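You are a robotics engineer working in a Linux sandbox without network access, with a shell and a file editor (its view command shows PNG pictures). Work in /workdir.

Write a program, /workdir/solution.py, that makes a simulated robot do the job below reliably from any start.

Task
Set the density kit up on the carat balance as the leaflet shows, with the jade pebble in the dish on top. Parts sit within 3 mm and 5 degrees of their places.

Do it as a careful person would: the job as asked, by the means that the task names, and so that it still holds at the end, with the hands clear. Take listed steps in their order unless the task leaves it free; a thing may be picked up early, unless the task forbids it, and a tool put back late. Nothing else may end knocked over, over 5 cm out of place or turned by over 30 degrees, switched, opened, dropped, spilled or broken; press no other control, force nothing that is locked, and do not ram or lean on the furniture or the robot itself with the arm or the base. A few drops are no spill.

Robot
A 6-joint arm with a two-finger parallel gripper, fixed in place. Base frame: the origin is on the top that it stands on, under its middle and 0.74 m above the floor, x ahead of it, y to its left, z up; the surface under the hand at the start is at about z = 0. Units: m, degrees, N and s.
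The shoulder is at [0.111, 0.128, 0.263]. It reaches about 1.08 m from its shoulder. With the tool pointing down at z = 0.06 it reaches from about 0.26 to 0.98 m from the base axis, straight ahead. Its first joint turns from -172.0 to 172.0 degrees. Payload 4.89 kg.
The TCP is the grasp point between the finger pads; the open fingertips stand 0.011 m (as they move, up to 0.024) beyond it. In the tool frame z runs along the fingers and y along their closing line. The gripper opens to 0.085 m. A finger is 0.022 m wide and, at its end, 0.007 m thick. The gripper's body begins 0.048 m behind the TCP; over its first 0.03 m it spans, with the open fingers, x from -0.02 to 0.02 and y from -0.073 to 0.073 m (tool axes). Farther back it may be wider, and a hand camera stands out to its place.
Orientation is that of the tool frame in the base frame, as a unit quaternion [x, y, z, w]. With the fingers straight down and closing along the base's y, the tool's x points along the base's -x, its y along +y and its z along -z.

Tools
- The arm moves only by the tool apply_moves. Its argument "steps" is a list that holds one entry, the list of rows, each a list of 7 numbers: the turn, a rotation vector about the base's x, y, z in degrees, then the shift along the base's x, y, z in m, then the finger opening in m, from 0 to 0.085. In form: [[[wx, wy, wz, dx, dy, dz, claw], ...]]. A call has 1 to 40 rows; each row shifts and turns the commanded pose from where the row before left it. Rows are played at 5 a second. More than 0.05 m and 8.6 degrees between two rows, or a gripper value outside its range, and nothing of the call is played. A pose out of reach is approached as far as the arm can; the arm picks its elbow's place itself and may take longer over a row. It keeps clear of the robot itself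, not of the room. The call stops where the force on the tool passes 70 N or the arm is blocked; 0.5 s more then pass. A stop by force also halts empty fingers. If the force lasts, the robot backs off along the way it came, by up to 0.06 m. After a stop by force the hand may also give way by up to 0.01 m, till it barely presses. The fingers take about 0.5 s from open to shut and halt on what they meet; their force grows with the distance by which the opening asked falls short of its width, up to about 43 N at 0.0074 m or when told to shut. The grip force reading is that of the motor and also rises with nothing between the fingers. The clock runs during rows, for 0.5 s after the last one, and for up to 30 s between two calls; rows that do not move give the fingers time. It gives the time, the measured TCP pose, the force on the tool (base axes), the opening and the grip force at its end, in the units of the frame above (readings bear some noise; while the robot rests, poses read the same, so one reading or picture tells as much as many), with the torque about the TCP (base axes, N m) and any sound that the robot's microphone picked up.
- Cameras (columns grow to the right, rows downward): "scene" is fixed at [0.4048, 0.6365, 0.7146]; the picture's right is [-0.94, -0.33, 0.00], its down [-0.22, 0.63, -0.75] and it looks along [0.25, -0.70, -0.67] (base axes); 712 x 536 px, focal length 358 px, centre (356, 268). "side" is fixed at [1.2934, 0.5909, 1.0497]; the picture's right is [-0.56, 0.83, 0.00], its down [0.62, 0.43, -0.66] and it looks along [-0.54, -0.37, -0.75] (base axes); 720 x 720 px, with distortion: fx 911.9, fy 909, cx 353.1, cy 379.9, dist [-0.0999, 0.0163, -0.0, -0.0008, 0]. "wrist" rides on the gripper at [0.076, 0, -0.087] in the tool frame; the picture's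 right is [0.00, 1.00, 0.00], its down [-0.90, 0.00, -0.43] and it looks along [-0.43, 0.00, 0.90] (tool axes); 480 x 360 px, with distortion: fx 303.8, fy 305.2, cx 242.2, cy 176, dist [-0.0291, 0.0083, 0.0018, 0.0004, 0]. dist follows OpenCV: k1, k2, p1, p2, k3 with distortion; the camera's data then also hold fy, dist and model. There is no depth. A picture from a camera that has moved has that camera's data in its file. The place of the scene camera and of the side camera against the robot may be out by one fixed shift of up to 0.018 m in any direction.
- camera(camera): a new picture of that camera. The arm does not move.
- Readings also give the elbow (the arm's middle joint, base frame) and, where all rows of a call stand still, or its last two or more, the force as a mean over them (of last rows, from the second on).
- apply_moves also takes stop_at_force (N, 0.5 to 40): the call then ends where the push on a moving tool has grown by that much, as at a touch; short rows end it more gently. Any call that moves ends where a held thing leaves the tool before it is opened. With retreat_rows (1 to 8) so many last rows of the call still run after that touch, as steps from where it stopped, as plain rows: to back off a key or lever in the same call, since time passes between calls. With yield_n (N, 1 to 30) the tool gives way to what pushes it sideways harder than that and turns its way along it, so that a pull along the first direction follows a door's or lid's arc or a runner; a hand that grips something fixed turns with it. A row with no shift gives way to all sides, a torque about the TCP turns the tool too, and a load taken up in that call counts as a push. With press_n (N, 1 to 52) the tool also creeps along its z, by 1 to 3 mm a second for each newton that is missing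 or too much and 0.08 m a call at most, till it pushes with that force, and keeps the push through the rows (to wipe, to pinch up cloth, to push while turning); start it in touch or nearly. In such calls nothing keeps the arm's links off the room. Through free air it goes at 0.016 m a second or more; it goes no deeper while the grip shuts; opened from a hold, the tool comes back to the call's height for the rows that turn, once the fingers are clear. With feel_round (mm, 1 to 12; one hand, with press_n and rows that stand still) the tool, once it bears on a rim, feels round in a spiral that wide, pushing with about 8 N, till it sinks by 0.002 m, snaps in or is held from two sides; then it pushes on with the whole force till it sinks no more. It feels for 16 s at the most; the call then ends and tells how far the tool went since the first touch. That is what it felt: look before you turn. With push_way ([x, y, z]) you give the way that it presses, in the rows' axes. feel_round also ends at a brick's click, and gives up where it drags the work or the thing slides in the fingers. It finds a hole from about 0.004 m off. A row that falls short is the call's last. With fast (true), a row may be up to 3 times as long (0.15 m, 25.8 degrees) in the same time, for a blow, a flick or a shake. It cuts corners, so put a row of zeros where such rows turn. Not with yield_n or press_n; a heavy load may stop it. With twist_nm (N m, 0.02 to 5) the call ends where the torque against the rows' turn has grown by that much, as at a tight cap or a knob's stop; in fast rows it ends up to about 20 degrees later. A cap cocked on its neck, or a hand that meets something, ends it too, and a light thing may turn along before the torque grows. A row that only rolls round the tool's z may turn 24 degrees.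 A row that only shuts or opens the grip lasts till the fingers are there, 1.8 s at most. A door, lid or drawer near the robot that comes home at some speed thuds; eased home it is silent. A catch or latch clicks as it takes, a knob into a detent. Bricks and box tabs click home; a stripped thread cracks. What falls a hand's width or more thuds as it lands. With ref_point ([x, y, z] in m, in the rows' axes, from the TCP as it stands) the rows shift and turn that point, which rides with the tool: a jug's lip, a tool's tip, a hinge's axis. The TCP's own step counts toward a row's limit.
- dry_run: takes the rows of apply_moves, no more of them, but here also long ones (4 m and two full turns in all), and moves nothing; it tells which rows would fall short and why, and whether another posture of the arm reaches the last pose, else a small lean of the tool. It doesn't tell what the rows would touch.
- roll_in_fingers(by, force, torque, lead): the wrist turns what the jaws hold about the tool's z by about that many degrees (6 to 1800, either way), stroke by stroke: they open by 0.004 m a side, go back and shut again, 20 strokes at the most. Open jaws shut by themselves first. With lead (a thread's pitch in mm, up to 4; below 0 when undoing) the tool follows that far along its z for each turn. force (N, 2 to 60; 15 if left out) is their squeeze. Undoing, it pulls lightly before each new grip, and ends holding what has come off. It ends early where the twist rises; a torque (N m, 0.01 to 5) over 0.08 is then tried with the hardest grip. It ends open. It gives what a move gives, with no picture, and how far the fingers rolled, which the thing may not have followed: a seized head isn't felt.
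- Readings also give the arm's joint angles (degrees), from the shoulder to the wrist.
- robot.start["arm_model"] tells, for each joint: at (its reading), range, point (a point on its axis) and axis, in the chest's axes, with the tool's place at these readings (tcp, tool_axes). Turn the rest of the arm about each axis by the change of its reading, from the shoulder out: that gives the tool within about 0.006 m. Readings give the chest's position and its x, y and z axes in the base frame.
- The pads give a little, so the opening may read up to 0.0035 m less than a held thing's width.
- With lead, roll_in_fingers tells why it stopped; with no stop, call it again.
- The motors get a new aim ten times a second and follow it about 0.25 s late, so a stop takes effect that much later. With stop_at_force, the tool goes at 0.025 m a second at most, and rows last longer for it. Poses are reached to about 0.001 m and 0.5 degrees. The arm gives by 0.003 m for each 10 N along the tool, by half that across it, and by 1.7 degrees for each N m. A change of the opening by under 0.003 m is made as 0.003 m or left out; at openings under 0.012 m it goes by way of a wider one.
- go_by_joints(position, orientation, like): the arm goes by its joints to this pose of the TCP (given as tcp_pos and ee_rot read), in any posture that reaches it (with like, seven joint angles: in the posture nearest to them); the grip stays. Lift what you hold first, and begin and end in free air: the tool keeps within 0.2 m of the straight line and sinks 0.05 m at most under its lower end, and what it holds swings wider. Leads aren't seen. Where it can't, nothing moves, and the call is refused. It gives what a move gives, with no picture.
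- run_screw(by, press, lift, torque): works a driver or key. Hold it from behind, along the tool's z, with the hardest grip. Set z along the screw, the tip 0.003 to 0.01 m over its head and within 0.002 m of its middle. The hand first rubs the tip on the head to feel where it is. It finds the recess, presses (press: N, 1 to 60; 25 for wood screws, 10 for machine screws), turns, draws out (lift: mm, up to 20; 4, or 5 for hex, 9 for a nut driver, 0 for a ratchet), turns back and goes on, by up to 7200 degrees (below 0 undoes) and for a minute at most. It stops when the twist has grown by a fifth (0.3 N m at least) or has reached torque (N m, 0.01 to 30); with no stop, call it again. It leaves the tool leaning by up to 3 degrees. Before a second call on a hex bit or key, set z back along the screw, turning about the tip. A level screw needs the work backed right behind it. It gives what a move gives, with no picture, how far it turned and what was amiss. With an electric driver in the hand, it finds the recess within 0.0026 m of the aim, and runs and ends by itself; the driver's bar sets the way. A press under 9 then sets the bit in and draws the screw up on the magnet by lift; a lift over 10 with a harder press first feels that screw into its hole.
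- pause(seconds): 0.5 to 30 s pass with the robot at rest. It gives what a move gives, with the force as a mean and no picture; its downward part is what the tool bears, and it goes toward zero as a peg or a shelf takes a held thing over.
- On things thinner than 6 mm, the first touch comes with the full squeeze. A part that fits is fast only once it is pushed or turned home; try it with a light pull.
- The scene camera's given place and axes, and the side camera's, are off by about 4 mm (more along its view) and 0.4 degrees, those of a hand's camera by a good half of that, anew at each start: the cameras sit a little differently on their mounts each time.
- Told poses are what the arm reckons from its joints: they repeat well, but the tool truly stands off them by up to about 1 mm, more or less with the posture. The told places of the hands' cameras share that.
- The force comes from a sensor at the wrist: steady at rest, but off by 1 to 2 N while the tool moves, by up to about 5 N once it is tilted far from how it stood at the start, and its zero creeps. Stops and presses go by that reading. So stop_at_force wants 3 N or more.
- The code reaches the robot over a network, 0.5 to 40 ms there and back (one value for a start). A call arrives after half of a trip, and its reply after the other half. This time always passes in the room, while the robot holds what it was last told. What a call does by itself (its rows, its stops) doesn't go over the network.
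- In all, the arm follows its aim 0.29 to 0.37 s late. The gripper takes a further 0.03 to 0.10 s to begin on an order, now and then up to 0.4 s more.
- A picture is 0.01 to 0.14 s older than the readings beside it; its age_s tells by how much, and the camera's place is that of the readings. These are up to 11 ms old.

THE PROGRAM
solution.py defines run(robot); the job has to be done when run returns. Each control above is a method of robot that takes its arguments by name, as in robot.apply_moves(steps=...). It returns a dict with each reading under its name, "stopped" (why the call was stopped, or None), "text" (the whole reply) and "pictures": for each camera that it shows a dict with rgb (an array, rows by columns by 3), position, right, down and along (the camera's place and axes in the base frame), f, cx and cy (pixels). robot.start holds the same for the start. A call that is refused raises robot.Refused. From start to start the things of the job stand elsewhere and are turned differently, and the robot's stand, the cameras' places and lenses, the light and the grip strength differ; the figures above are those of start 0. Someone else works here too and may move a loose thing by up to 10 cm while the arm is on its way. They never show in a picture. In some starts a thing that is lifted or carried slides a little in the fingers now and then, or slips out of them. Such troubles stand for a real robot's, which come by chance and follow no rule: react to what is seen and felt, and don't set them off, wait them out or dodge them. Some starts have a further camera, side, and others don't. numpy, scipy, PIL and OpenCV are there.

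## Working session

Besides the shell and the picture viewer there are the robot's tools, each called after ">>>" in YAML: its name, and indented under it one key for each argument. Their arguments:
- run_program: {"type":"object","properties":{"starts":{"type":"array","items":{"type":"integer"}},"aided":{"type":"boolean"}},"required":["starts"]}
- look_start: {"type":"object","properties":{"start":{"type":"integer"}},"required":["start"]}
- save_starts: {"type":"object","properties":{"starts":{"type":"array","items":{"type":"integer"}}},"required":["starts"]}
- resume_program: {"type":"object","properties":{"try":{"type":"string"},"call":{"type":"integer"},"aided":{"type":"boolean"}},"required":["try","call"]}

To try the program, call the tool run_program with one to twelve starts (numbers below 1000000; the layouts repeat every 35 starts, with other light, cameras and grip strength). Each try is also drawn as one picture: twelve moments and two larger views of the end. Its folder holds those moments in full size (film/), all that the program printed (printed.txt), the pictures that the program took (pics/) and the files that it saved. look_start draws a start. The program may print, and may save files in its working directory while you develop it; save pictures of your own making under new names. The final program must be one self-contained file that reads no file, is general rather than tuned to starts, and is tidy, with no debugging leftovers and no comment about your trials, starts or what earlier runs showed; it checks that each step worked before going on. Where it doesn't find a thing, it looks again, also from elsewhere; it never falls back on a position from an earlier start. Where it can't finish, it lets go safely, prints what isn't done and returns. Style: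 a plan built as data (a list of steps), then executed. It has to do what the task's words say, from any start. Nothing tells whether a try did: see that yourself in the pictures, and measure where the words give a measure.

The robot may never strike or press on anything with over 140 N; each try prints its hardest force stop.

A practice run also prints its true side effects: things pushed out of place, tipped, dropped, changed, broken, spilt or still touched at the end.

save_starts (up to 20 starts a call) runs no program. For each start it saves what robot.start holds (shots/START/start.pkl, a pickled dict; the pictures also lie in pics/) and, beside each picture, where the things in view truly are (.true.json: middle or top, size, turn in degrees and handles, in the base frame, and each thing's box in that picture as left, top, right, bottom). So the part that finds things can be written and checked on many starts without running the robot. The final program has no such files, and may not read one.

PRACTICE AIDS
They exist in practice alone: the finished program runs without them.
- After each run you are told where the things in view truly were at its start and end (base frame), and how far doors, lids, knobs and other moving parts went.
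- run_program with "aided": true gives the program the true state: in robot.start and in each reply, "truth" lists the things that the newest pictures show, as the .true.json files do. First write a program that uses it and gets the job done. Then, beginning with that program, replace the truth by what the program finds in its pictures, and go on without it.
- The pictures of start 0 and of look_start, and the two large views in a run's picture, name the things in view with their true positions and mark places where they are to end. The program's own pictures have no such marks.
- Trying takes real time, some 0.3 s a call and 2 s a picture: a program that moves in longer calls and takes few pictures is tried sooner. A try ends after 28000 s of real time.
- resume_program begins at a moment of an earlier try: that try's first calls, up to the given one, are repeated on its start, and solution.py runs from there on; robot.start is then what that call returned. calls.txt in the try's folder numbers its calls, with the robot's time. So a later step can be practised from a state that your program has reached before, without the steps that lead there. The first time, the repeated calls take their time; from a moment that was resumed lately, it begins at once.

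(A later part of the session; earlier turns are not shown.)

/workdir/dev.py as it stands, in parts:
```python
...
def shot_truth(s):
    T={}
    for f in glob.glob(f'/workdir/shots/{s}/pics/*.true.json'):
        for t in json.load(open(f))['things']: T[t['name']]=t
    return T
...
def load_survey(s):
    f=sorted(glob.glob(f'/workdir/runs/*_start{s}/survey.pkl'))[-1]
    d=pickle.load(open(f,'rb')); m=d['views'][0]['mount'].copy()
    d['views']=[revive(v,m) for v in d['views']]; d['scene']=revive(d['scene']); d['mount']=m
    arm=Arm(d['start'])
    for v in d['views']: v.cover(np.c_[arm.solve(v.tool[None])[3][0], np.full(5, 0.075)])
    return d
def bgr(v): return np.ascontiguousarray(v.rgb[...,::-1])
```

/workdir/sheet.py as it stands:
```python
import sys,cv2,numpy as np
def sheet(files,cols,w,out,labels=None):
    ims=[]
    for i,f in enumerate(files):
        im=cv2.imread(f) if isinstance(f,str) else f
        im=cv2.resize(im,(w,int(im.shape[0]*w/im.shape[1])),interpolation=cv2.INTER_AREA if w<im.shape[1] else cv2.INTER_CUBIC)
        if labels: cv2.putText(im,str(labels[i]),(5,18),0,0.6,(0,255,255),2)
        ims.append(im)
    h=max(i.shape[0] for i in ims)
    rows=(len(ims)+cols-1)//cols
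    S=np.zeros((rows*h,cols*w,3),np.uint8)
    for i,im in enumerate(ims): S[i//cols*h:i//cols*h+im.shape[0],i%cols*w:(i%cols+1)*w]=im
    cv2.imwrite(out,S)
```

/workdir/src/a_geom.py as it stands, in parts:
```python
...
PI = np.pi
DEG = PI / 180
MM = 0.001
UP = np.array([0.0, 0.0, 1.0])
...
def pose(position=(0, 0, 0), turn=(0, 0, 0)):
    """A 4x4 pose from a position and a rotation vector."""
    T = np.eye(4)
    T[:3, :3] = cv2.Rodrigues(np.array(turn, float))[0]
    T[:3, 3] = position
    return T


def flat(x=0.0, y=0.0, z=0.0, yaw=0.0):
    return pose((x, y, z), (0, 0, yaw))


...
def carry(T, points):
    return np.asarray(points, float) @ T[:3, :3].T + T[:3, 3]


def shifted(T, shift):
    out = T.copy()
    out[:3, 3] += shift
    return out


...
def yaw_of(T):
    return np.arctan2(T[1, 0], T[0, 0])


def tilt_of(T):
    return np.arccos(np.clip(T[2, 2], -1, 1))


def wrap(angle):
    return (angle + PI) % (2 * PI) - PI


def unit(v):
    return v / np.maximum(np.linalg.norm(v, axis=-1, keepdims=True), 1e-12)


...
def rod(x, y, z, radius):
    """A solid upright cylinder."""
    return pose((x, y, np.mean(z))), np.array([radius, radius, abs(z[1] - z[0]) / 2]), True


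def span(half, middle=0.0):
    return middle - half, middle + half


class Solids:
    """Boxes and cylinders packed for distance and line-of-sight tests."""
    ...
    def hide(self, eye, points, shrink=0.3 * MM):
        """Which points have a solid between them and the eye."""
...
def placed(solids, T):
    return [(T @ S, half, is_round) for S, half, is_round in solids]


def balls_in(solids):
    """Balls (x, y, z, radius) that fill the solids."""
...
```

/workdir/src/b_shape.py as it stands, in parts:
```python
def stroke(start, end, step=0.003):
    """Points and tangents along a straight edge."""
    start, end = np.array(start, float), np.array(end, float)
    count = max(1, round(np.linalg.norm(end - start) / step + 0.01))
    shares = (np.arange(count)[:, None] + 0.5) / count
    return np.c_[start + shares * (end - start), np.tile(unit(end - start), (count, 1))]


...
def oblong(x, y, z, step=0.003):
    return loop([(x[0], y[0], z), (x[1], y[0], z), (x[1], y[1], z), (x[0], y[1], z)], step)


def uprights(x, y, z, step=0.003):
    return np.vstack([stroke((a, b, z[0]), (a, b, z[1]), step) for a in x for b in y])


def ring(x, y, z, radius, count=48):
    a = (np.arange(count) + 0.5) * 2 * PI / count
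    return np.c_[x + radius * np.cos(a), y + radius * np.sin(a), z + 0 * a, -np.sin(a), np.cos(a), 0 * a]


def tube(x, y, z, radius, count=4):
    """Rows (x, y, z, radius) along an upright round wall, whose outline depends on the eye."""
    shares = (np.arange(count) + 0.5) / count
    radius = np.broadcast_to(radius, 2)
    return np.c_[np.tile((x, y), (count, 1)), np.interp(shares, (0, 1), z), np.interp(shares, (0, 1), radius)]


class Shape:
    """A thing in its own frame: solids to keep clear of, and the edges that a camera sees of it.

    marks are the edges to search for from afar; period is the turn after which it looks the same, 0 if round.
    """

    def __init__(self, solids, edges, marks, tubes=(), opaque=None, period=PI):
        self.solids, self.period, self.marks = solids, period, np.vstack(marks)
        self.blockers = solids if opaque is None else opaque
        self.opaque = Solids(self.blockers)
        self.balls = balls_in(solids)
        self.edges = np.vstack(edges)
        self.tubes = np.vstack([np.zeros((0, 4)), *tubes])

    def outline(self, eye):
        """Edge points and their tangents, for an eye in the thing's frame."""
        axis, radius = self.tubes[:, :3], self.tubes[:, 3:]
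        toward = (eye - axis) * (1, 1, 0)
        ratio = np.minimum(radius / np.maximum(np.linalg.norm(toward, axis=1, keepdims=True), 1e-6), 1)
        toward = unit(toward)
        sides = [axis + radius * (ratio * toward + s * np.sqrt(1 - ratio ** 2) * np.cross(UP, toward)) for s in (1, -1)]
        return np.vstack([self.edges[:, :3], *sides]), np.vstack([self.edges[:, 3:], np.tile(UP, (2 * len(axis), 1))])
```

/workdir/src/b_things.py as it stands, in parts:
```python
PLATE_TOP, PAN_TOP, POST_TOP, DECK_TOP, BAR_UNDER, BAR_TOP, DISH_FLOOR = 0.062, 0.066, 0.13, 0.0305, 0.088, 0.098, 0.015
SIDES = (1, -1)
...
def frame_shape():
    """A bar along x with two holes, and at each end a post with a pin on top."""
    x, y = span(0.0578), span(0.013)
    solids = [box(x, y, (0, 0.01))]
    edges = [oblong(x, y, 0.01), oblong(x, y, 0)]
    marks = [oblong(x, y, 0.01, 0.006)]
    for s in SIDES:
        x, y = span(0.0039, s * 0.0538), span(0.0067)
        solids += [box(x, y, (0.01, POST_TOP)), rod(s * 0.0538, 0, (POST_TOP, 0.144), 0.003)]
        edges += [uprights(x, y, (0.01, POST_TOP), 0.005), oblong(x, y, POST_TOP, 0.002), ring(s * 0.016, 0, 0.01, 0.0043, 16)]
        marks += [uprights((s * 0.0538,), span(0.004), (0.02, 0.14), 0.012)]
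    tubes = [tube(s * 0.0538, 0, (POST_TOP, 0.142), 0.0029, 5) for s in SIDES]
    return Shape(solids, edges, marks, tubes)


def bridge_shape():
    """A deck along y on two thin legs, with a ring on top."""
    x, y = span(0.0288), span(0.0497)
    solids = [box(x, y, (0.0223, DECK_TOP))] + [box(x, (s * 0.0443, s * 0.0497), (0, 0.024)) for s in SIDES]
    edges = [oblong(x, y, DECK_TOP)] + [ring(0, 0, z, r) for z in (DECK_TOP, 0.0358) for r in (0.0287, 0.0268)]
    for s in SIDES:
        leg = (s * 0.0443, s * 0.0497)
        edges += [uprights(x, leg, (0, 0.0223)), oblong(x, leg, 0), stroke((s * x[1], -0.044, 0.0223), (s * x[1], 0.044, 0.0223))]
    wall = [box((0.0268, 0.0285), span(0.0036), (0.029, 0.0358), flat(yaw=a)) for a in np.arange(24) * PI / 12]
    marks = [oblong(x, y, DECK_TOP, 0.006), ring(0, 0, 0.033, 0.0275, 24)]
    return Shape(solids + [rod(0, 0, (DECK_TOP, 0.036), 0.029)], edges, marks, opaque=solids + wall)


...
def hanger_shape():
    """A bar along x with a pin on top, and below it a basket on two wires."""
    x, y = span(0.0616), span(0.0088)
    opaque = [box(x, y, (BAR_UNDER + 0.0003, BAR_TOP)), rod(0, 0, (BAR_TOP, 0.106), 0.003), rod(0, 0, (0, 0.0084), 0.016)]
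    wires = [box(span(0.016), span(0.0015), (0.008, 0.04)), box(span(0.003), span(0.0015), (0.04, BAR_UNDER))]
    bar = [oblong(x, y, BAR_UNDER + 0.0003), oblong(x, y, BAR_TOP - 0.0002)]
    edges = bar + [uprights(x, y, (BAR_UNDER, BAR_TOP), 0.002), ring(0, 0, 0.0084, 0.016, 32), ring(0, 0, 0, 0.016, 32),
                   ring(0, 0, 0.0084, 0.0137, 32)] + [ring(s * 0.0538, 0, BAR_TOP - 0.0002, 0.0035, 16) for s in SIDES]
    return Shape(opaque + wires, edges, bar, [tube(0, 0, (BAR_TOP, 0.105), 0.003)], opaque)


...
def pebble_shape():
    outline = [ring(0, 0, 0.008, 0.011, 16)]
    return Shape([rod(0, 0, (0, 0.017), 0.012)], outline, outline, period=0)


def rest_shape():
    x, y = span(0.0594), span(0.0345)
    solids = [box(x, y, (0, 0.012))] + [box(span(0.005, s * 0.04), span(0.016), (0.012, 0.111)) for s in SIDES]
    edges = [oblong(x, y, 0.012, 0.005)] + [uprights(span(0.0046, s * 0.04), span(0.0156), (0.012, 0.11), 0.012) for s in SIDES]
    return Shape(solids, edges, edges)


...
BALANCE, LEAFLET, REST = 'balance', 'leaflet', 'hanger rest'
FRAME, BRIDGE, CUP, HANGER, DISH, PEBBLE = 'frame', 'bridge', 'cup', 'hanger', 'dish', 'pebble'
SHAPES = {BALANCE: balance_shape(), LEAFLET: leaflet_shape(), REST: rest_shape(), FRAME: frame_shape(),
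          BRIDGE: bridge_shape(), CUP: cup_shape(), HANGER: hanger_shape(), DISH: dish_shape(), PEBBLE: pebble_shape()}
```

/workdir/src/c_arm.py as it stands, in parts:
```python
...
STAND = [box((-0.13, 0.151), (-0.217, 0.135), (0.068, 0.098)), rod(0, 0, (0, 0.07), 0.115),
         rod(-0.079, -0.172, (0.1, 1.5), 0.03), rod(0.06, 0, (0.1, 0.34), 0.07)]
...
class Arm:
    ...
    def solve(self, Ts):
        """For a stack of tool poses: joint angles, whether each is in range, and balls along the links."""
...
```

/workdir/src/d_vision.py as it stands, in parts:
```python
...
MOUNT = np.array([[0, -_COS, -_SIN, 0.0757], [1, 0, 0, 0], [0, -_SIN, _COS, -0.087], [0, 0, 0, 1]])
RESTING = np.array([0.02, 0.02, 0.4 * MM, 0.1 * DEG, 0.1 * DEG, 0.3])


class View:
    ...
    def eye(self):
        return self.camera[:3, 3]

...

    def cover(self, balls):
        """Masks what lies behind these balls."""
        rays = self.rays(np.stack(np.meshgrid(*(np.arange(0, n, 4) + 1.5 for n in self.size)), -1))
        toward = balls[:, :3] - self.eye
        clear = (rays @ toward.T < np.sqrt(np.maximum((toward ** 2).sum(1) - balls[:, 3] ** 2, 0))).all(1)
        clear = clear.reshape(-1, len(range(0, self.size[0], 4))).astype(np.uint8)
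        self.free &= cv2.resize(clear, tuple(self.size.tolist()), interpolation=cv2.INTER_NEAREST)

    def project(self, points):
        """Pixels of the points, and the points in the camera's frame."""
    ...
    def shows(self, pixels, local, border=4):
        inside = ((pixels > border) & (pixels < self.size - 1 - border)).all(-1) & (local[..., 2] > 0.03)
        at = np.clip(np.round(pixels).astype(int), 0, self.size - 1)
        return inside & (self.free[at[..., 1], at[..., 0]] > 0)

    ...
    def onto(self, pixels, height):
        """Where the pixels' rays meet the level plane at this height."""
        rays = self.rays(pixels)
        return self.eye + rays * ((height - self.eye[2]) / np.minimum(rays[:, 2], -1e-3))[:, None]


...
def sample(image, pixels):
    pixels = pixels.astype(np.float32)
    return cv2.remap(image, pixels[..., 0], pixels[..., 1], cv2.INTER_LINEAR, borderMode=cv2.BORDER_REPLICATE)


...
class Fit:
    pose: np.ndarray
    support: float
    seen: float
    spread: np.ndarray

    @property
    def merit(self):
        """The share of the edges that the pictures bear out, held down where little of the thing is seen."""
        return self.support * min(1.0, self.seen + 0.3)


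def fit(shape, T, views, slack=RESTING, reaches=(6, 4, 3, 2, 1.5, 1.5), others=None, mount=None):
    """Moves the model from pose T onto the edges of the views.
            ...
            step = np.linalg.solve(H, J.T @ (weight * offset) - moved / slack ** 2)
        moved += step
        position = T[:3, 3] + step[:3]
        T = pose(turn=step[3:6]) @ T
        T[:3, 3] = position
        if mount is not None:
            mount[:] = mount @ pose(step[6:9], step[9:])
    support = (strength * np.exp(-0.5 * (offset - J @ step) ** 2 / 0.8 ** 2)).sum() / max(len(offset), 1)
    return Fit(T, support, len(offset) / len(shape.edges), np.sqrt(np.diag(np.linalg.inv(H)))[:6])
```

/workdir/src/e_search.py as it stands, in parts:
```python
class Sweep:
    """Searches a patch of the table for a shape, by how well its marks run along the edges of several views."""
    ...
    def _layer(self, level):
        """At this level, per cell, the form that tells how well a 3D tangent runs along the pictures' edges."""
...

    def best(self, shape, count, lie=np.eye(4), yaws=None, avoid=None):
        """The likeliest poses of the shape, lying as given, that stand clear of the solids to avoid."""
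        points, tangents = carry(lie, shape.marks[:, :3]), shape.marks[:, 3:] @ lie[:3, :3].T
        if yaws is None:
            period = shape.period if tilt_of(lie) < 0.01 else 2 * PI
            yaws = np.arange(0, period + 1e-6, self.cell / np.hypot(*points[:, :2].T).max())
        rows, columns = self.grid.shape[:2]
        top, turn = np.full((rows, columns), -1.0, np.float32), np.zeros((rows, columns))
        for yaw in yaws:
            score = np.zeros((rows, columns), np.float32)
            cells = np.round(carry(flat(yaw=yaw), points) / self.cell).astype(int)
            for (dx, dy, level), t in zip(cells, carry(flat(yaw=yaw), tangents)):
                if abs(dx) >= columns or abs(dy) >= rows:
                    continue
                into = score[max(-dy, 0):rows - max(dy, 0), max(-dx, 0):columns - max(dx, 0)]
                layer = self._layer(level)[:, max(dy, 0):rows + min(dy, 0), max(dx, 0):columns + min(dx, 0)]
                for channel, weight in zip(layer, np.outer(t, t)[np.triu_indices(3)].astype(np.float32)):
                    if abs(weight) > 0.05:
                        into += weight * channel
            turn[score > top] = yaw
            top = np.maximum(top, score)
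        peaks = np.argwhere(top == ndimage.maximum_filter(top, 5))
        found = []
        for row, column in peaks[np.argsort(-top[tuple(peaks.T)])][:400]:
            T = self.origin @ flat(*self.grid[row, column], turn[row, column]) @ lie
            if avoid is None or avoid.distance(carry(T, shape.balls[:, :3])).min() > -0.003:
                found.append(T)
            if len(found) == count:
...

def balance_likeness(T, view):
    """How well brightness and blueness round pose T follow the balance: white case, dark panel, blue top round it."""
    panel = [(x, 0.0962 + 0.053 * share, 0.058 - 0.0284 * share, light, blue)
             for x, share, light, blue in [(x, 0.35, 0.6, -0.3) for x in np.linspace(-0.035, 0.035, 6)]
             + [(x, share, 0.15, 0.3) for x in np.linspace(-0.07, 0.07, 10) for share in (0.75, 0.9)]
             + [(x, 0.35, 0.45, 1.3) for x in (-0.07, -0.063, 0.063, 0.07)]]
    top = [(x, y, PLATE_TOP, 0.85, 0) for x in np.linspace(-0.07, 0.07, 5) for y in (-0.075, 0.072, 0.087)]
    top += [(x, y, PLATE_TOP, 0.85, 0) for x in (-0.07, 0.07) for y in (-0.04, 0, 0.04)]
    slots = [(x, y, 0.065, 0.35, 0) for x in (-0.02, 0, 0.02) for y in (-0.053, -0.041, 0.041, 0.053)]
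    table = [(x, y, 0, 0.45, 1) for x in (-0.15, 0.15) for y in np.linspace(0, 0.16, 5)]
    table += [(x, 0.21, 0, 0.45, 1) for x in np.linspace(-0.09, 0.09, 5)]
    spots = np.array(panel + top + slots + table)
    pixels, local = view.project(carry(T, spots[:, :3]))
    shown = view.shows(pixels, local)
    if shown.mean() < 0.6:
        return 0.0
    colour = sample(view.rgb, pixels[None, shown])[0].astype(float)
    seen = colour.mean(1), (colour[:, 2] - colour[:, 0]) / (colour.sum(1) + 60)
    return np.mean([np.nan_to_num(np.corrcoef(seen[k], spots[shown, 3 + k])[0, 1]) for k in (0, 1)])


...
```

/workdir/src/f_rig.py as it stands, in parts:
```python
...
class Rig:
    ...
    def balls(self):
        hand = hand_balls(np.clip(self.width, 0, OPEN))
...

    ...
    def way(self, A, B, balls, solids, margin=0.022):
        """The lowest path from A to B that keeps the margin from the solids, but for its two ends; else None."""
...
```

```bash
cd /workdir && python - <<'E'
s=open('src/b_shape.py').read()
a=s.index('class Shape'); b=s.index('    def outline')
s=s[:a]+'''class Shape:
    """A thing in its own frame: solids to keep clear of, and the edges that a camera sees of it.

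    marks are the edges to search for from afar; period is the turn after which it looks the same, 0 if round.
    colour is the hue that it shows at the points skin; topples are the turns that lay it down on the table.
    """

    def __init__(self, solids, edges, marks, tubes=(), opaque=None, period=PI, colour=None, skin=(), topples=()):
        self.solids, self.period, self.marks = solids, period, np.vstack(marks)
        self.blockers = solids if opaque is None else opaque
        self.opaque = Solids(self.blockers)
        self.balls = balls_in(solids)
        self.edges = np.vstack(edges)
        self.tubes = np.vstack([np.zeros((0, 4)), *tubes])
        self.colour, self.skin = colour, np.reshape(skin, (-1, 3))
        self.middle = (self.balls[:, :3].min(0) + self.balls[:, :3].max(0)) / 2
        self.lies = [np.eye(4)]
        for turn in topples:
            lie = pose(turn=np.multiply(turn, DEG))
            self.lies.append(shifted(lie, -np.r_[carry(lie, self.middle)[:2], carry(lie, self.edges[:, :3])[:, 2].min()]))

'''+s[b:]
open('src/b_shape.py','w').write(s)
s=open('src/b_things.py').read()
s=s.replace('''    return Shape(solids, edges, marks, tubes)


def bridge''','''    return Shape(solids, edges, marks, tubes, topples=[(93, 0, 0)])


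def bridge''')
s=s.replace('''    return Shape(solids + [rod(0, 0, (DECK_TOP, 0.036), 0.029)], edges, marks, opaque=solids + wall)''',
'''    skin = [(a, b, 0.028) for a in (-0.018, 0.018) for b in (-0.038, 0, 0.038)]
    return Shape(solids + [rod(0, 0, (DECK_TOP, 0.036), 0.029)], edges, marks, opaque=solids + wall,
                 colour=(-0.085, 0.15), skin=skin)''')
s=s.replace('''    bar = [oblong(x, y, BAR_UNDER + 0.0003), oblong(x, y, BAR_TOP - 0.0002)]
    edges = bar + [uprights(x, y, (BAR_UNDER, BAR_TOP), 0.002), ring(0, 0, 0.0084, 0.016, 32), ring(0, 0, 0, 0.016, 32),
                   ring(0, 0, 0.0084, 0.0137, 32)] + [ring(s * 0.0538, 0, BAR_TOP - 0.0002, 0.0035, 16) for s in SIDES]
    return Shape(opaque + wires, edges, bar, [tube(0, 0, (BAR_TOP, 0.105), 0.003)], opaque)''',
'''    edges = [oblong(x, y, BAR_UNDER + 0.0003), oblong(x, y, BAR_TOP - 0.0002), uprights(x, y, (BAR_UNDER, BAR_TOP), 0.002),
             ring(0, 0, 0.0084, 0.016, 32), ring(0, 0, 0, 0.016, 32), ring(0, 0, 0.0084, 0.0137, 32)]
    edges += [ring(s * 0.0538, 0, BAR_TOP - 0.0002, 0.0035, 16) for s in SIDES]
    marks = [oblong(x, y, z, 0.012) for z in (BAR_UNDER, BAR_TOP)] + [ring(0, 0, 0.004, 0.016, 16)]
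    marks += [stroke((0, 0, 0.05), (0, 0, BAR_UNDER), 0.005), uprights(span(0.015), (0,), (0.01, 0.032), 0.005)]
    return Shape(opaque + wires, edges, marks, [tube(0, 0, (BAR_TOP, 0.105), 0.003)], opaque, colour=(0.25, -0.075),
                 skin=[(a * s, 0, 0.093) for a in (0.015, 0.03, 0.043) for s in SIDES], topples=[(94.5, 0, 0), (0, 62, 0)])''')
s=s.replace('''    return Shape([rod(0, 0, (0, 0.017), 0.012)], outline, outline, period=0)''',
'''    return Shape([rod(0, 0, (0, 0.017), 0.012)], outline, outline, period=0, colour=(-0.12, -0.095), skin=[(0, 0, 0.009)])''')
s=s.replace('''    return Shape(solids, edges, edges)''','''    return Shape(solids, edges, edges, colour=(0.1, -0.1), skin=[(a, b, 0.008) for a in (-0.05, 0, 0.05) for b in span(0.025)])''')
open('src/b_things.py','w').write(s)

s=open('src/d_vision.py').read()
s=s.replace('''RESTING = np.array([0.02, 0.02, 0.4 * MM, 0.1 * DEG, 0.1 * DEG, 0.3])
''','''RESTING = np.array([0.02, 0.02, 0.4 * MM, 0.1 * DEG, 0.1 * DEG, 0.3])
LOOSE = np.array([0.02, 0.02, 0.02, 0.15, 0.15, 0.3])
''')
s=s.replace('''    def cover(self, balls):''','''    def tint(self, colour):
        """Per pixel, from 0 to 1, how near its hue comes to this one: (red - green, blue - green) over the sum."""
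        red, green, blue = np.moveaxis(cv2.GaussianBlur(self.rgb.astype(np.float32), (0, 0), 0.8), 2, 0)
        total = red + green + blue + 30
        off = ((red - green) / total - colour[0]) ** 2 + ((blue - green) / total - colour[1]) ** 2
        return np.exp(-(off / (0.45 * np.hypot(*colour)) ** 2) ** 2).astype(np.float32)

    def cover(self, balls):''')
s=s.replace('''    spread: np.ndarray

    @property
    def merit(self):
        """The share of the edges that the pictures bear out, held down where little of the thing is seen."""
        return self.support * min(1.0, self.seen + 0.3)
''','''    spread: np.ndarray = None
    tinted: float = 1.0

    @property
    def merit(self):
        """The share of the edges that the pictures bear out, held down where little is seen or the colour is wrong."""
        return self.support * min(1.0, self.seen + 0.4) * min(1.0, self.tinted + 0.4)
''')
s=s.replace('''    return Fit(T, support, len(offset) / len(shape.edges), np.sqrt(np.diag(np.linalg.inv(H)))[:6])''',
'''    return Fit(T, support, len(offset) / len(shape.edges), np.sqrt(np.diag(np.linalg.inv(H)))[:6], tinted(shape, T, views, others))


def tinted(shape, T, views, others):
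    """The share of the model's skin that has its colour in the views."""
    if shape.colour is None:
        return 1.0
    points, values = carry(T, shape.skin), [0.5]
    for view in views:
        pixels, local = view.project(points)
        shown = view.shows(pixels, local) & ~(others is not None and others.hide(view.eye, points, shrink=0))
        if shown.any():
            values += list(sample(view.tint(shape.colour), pixels[None, shown])[0])
    return np.mean(values)


def fit_blob(shape, T, views, slack=RESTING, others=None):
    """Places a small rounded thing by the patches of its colour; its x axis comes to lie along its length."""
    middle = carry(T, shape.skin[0])
    normal, right = np.diag((0.001 / np.maximum(slack[:3], 0.001)) ** 2), np.zeros(3)
    spreads, matches = [], []
    for view in views:
        pixel, local = view.project(middle[None])
        if not view.shows(pixel, local, border=12)[0] or (others is not None and others.hide(view.eye, middle[None])[0]):
            continue
        radius = shape.solids[0][1][0] * view.focal[0] / local[0, 2]
        mask = cv2.morphologyEx((view.tint(shape.colour) > 0.1).astype(np.uint8), cv2.MORPH_CLOSE, np.ones((3, 3)))
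        outlines = [c for c in cv2.findContours(mask, cv2.RETR_EXTERNAL, cv2.CHAIN_APPROX_NONE)[0]
                    if 0.25 < cv2.contourArea(c) / (PI * radius ** 2) < 2 and np.linalg.norm(c.mean((0, 1)) - pixel) < 2 * radius]
        matches.append(bool(outlines))
        if outlines:
            hull = cv2.convexHull(np.vstack(outlines))[:, 0]
            moments = cv2.moments((view.onto(hull, middle[2])[:, :2] - middle[:2]).astype(np.float32) / MM)
            spot = middle + np.array([moments['m10'], moments['m01'], 0]) / moments['m00'] * MM
            ray = unit(spot - view.eye)
            across = np.eye(3) - np.outer(ray, ray)
            normal, right = normal + across, right + across @ (spot - middle)
            spread = np.array([[moments['mu20'], moments['mu11']], [moments['mu11'], moments['mu02']]]) / moments['m00']
            spreads.append(spread * MM ** 2 - np.outer(ray[:2], ray[:2]) * (shape.skin[0, 2] / ray[2]) ** 2 / 4)
    if not spreads:
        return Fit(T, 0.0, len(matches))
    length = np.linalg.eigh(np.mean(spreads, 0))[1][:, 1]
    place = middle + np.linalg.solve(normal, right) - shape.skin[0]
    return Fit(flat(*place, np.arctan2(length[1], length[0])), np.mean(matches), len(matches) / 3)''')
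open('src/d_vision.py','w').write(s)

s=open('src/e_search.py').read()
s=s.replace('''    def best(self, shape, count, lie=np.eye(4), yaws=None, avoid=None):
        """The likeliest poses of the shape, lying as given, that stand clear of the solids to avoid."""
        points, tangents = carry(lie, shape.marks[:, :3]), shape.marks[:, 3:] @ lie[:3, :3].T
''','''    def _tint(self, level, colour):
        """At this level, per cell, how much the pictures show of the colour."""
        if (level, colour) not in self.layers:
            points = carry(self.origin, self.grid + UP * level * self.cell)
            total, seen = 0.0, 0.7
            for view in self.views:
                pixels, local = view.project(points)
                shown = view.shows(pixels, local)
                total, seen = total + shown * sample(view.tint(colour), pixels), seen + shown
            self.layers[level, colour] = (total / seen).astype(np.float32)[None]
        return self.layers[level, colour]

    def best(self, shape, count, lie=np.eye(4), yaws=None, avoid=None):
        """The likeliest poses of the shape, lying as given, that stand clear of the solids to avoid."""
        points, tangents = carry(lie, np.vstack([shape.marks[:, :3], shape.skin])), shape.marks[:, 3:] @ lie[:3, :3].T
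''')
s=s.replace('''            for (dx, dy, level), t in zip(cells, carry(flat(yaw=yaw), tangents)):
''','''            for (dx, dy, level), t in itertools.zip_longest(cells, carry(flat(yaw=yaw), tangents)):
''')
s=s.replace('''                layer = self._layer(level)[:, max(dy, 0):rows + min(dy, 0), max(dx, 0):columns + min(dx, 0)]
                for channel, weight in zip(layer, np.outer(t, t)[np.triu_indices(3)].astype(np.float32)):
                    if abs(weight) > 0.05:
                        into += weight * channel
''','''                if t is None:
                    layer, weights = self._tint(level, shape.colour), [0.6 * len(tangents) / len(shape.skin)]
                else:
                    layer, weights = self._layer(level), np.outer(t, t)[np.triu_indices(3)]
                for channel, weight in zip(layer, np.float32(weights)):
                    if abs(weight) > 0.05:
                        into += weight * channel[max(dy, 0):rows + min(dy, 0), max(dx, 0):columns + min(dx, 0)]
''')
s=s.replace('''def balance_likeness''','''def measure(name, T, views, slack=RESTING, others=None, **options):
    if name == PEBBLE:
        return fit_blob(SHAPES[name], T, views, slack, others)
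    return fit(SHAPES[name], T, views, slack, others=others, **options)


def search(name, sweep, others, avoid, yaws=None):
    """The best fit of the thing anywhere in the sweep: upright on the table if it is well seen so, else any way."""
    shape, fits = SHAPES[name], []
    for lie in shape.lies:
        guesses = sweep.best(shape, 4, lie, yaws, avoid)
        fits += [measure(name, T, sweep.views, RESTING, others) for T in guesses]
        if shape.lies[1:] and max((found.merit for found in fits), default=0) < 0.7:
            fits += [measure(name, T, sweep.views, LOOSE, others, reaches=(10, 8, 6, 4, 3, 2, 1.5)) for T in guesses]
            for found in fits[len(fits) - len(guesses):]:
                found.support -= 0.05
        if max((found.merit for found in fits), default=0) > 0.65:
            break
    return max(fits, key=lambda found: found.merit, default=Fit(np.eye(4), 0.0, 0.0))


def balance_likeness''')
open('src/e_search.py','w').write(s)
E
cat > t_det.py <<'E'
from dev import *
TN={FRAME:'weighing frame',BRIDGE:'beaker bridge',CUP:'density cup',HANGER:'basket hanger',DISH:'weighing dish',PEBBLE:'jade pebble',REST:'hanger rest',LEAFLET:'leaflet',BALANCE:'carat balance'}
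MID={FRAME:(0,0,.072),BRIDGE:(0,0,.018),CUP:(0,0,.035),HANGER:(0,0,.053),DISH:(0,0,.011),PEBBLE:(0,0,.008),REST:(0,0,.056),LEAFLET:(0,-.0965,.133),BALANCE:(0,.032,.04)}
if __name__=='__main__':
  for s in map(int,sys.argv[1:]):
    d=load_survey(s); tr=shot_truth(s); V=d['views']; m=d['mount']
    t0=time.time(); sh=SHAPES[BALANCE]
    g=Sweep(V,d['T'],(-0.2,0.2),(-0.2,0.25),0.005).best(sh,1,yaws=np.arange(-3,3.1,1.5)*DEG)[0]
    f=fit(sh,fit(sh,g,V).pose,V,RESTING,(6,6,4,3,2,1.5,1.5),mount=m); B=f.pose
    print('==',s,end='')
    places={BALANCE:B}
    sw=Sweep(V,B,(-0.6,0.6),(-0.33,0.28),0.005)
    for name in (LEAFLET,REST,BRIDGE,HANGER,FRAME,PEBBLE,DISH,CUP):
        avoid=Solids(STAND+[x for n,T in places.items() for x in placed(SHAPES[n].solids,T)])
        others=Solids(STAND+[x for n,T in places.items() for x in placed(SHAPES[n].blockers,T)])
        b=search(name,sw,others,avoid,yaws=np.arange(-20,21,1.2)*DEG if name==LEAFLET else None)
        e=np.linalg.norm(carry(b.pose,MID[name])-tr[TN[name]]['centre'])*1000 if TN[name] in tr else -1
        print(f' {name[-4:]} {b.merit:.2f} e{e:.0f}'+(f' tilt{tilt_of(b.pose)/DEG:.0f}' if tilt_of(b.pose)>.02 else '')+(f" y{wrap(2*(yaw_of(b.pose)-tr[TN[name]]['yaw']*DEG))/2/DEG:.0f}" if name==PEBBLE else ''),end=' |')
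        places[name]=b.pose
    print('%.0fs'%(time.time()-t0))
E
(python t_det.py 0 1 2 3 4 5 6 42 > v/1.txt &  python t_det.py 8 9 10 11 12 13 14 > v/2.txt; wait); cat v/1.txt v/2.txt
```

```text
== 0 flet 0.79 e2 | rest 0.88 e2 | idge 0.64 e2 | nger 0.79 e2 | rame 0.74 e2 | bble 1.00 e2 y-2 | dish 0.58 e1 | cup 0.76 e3 |5s
== 1 flet 0.85 e0 | rest 0.87 e1 | idge 0.64 e1 | nger 0.85 e1 | rame 0.77 e1 | bble 1.00 e1 y-4 | dish 0.66 e2 | cup 0.75 e1 |5s
== 2 flet 0.82 e-1 | rest 0.86 e-1 | idge 0.71 e1 | nger 0.85 e1 | rame 0.83 e1 | bble 1.00 e2 y8 | dish 0.70 e1 | cup 0.76 e1 |5s
== 3 flet 0.84 e-1 | rest 0.89 e3 | idge 0.72 e4 | nger 0.86 e4 | rame 0.79 e3 | bble 1.00 e4 y-4 | dish 0.66 e3 | cup 0.79 e4 |5s
== 4 flet 0.83 e-1 | rest 0.92 e-1 | idge 0.64 e3 | nger 0.84 e2 | rame 0.75 e3 | bble 1.00 e3 y-3 | dish 0.63 e3 | cup 0.72 e3 |5s
== 5 flet 0.86 e-1 | rest 0.88 e1 | idge 0.62 e1 | nger 0.79 e0 | rame 0.76 e0 | bble 1.00 e1 y-11 | dish 0.60 e449 | cup 0.67 e0 |4s
== 6 flet 0.90 e2 | rest 0.82 e3 | idge 0.68 e3 | nger 0.85 e3 | rame 0.81 e3 | bble 1.00 e2 y-2 | dish 0.72 e3 | cup 0.78 e3 |5s
== 42 flet 0.90 e2 | rest 0.86 e1 | idge 0.63 e1 | nger 0.83 e1 | rame 0.80 e0 | bble 1.00 e2 y3 | dish 0.64 e1 | cup 0.73 e1 |5s
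== 8 flet 0.90 e1 | rest 0.84 e2 | idge 0.65 e2 | nger 0.84 e2 | rame 0.79 e2 | bble 1.00 e2 y-13 | dish 0.66 e3 | cup 0.74 e2 |5s
== 9 flet 0.89 e-1 | rest 0.88 e-1 | idge 0.60 e2 | nger 0.74 e1 | rame 0.78 e1 | bble 1.00 e1 y-13 | dish 0.61 e1 | cup 0.74 e1 |5s
== 10 flet 0.90 e-1 | rest 0.89 e2 | idge 0.71 e2 | nger 0.80 e1 | rame 0.77 e2 | bble 1.00 e1 y-5 | dish 0.71 e2 | cup 0.80 e2 |5s
== 11 flet 0.81 e-1 | rest 0.87 e2 | idge 0.68 e2 | nger 0.81 e2 | rame 0.82 e2 | bble 1.00 e2 y-1 | dish 0.64 e3 | cup 0.72 e3 |5s
== 12 flet 0.84 e1 | rest 0.92 e1 | idge 0.69 e1 | nger 0.86 e1 | rame 0.76 e1 | bble 1.00 e2 y-15 | dish 0.69 e1 | cup 0.76 e1 |5s
== 13 flet 0.82 e3 | rest 0.81 e4 | idge 0.69 e2 | nger 0.83 e3 tilt94 | rame 0.78 e3 | bble 1.00 e4 y-10 | dish 0.67 e3 | cup 0.71 e2 |6s
== 14 flet 0.91 e1 | rest 0.91 e1 | idge 0.69 e0 | nger 0.85 e0 tilt94 | rame 0.85 e0 | bble 1.00 e1 y-4 | dish 0.72 e0 | cup 0.85 e1 |6s
```

```bash
cd /workdir && cat > v1.py <<'E'
from dev import *
d=load_survey(5); V=d['views']; tr=shot_truth(5); m=d['mount']; sh=SHAPES[BALANCE]
g=Sweep(V,d['T'],(-0.2,0.2),(-0.2,0.25),0.005).best(sh,1,yaws=np.arange(-3,3.1,1.5)*DEG)[0]
f=fit(sh,fit(sh,g,V).pose,V,RESTING,(6,6,4,3,2,1.5,1.5),mount=m); B=f.pose
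sw=Sweep(V,B,(-0.6,0.6),(-0.33,0.28),0.005)
G=sw.best(SHAPES[DISH],14,avoid=Solids(STAND+placed(sh.solids,B)))
ims=[bgr(v).copy() for v in V]
for k,g in enumerate(G):
    f=fit(SHAPES[DISH],g,V); print(k,f.pose[:3,3].round(3),round(f.support,2),round(f.seen,1))
    for im,v in zip(ims,V):
        p,l=v.project(carry(f.pose,[(0,0,.02)]))
        if v.shows(p,l)[0]: cv2.putText(im,str(k),tuple(p[0].astype(int).tolist()),0,.6,(0,255,255),2)
sheet(ims,5,384,'v/a.png')
E
python v1.py
```

```text
0 [ 0.655  0.203 -0.   ] 0.59 5.2
1 [ 0.954  0.086 -0.   ] 0.37 3.5
2 [ 0.642 -0.245 -0.   ] 0.41 4.6
3 [ 0.422 -0.051  0.   ] 0.37 5.3
4 [ 0.336 -0.048 -0.   ] 0.34 4.8
5 [ 0.167 -0.285  0.   ] 0.36 0.9
6 [ 0.377 -0.029  0.   ] 0.3 5.3
7 [ 0.291 -0.051  0.   ] 0.32 4.0
8 [ 0.801 -0.055 -0.   ] 0.29 5.2
9 [ 0.441 -0.244 -0.   ] 0.36 2.3
10 [ 0.46 -0.27 -0.  ] 0.32 2.5
11 [ 0.347 -0.246 -0.   ] 0.3 1.7
12 [ 0.429 -0.126 -0.   ] 0.35 4.6
13 [ 0.725 -0.229 -0.   ] 0.29 4.9
```

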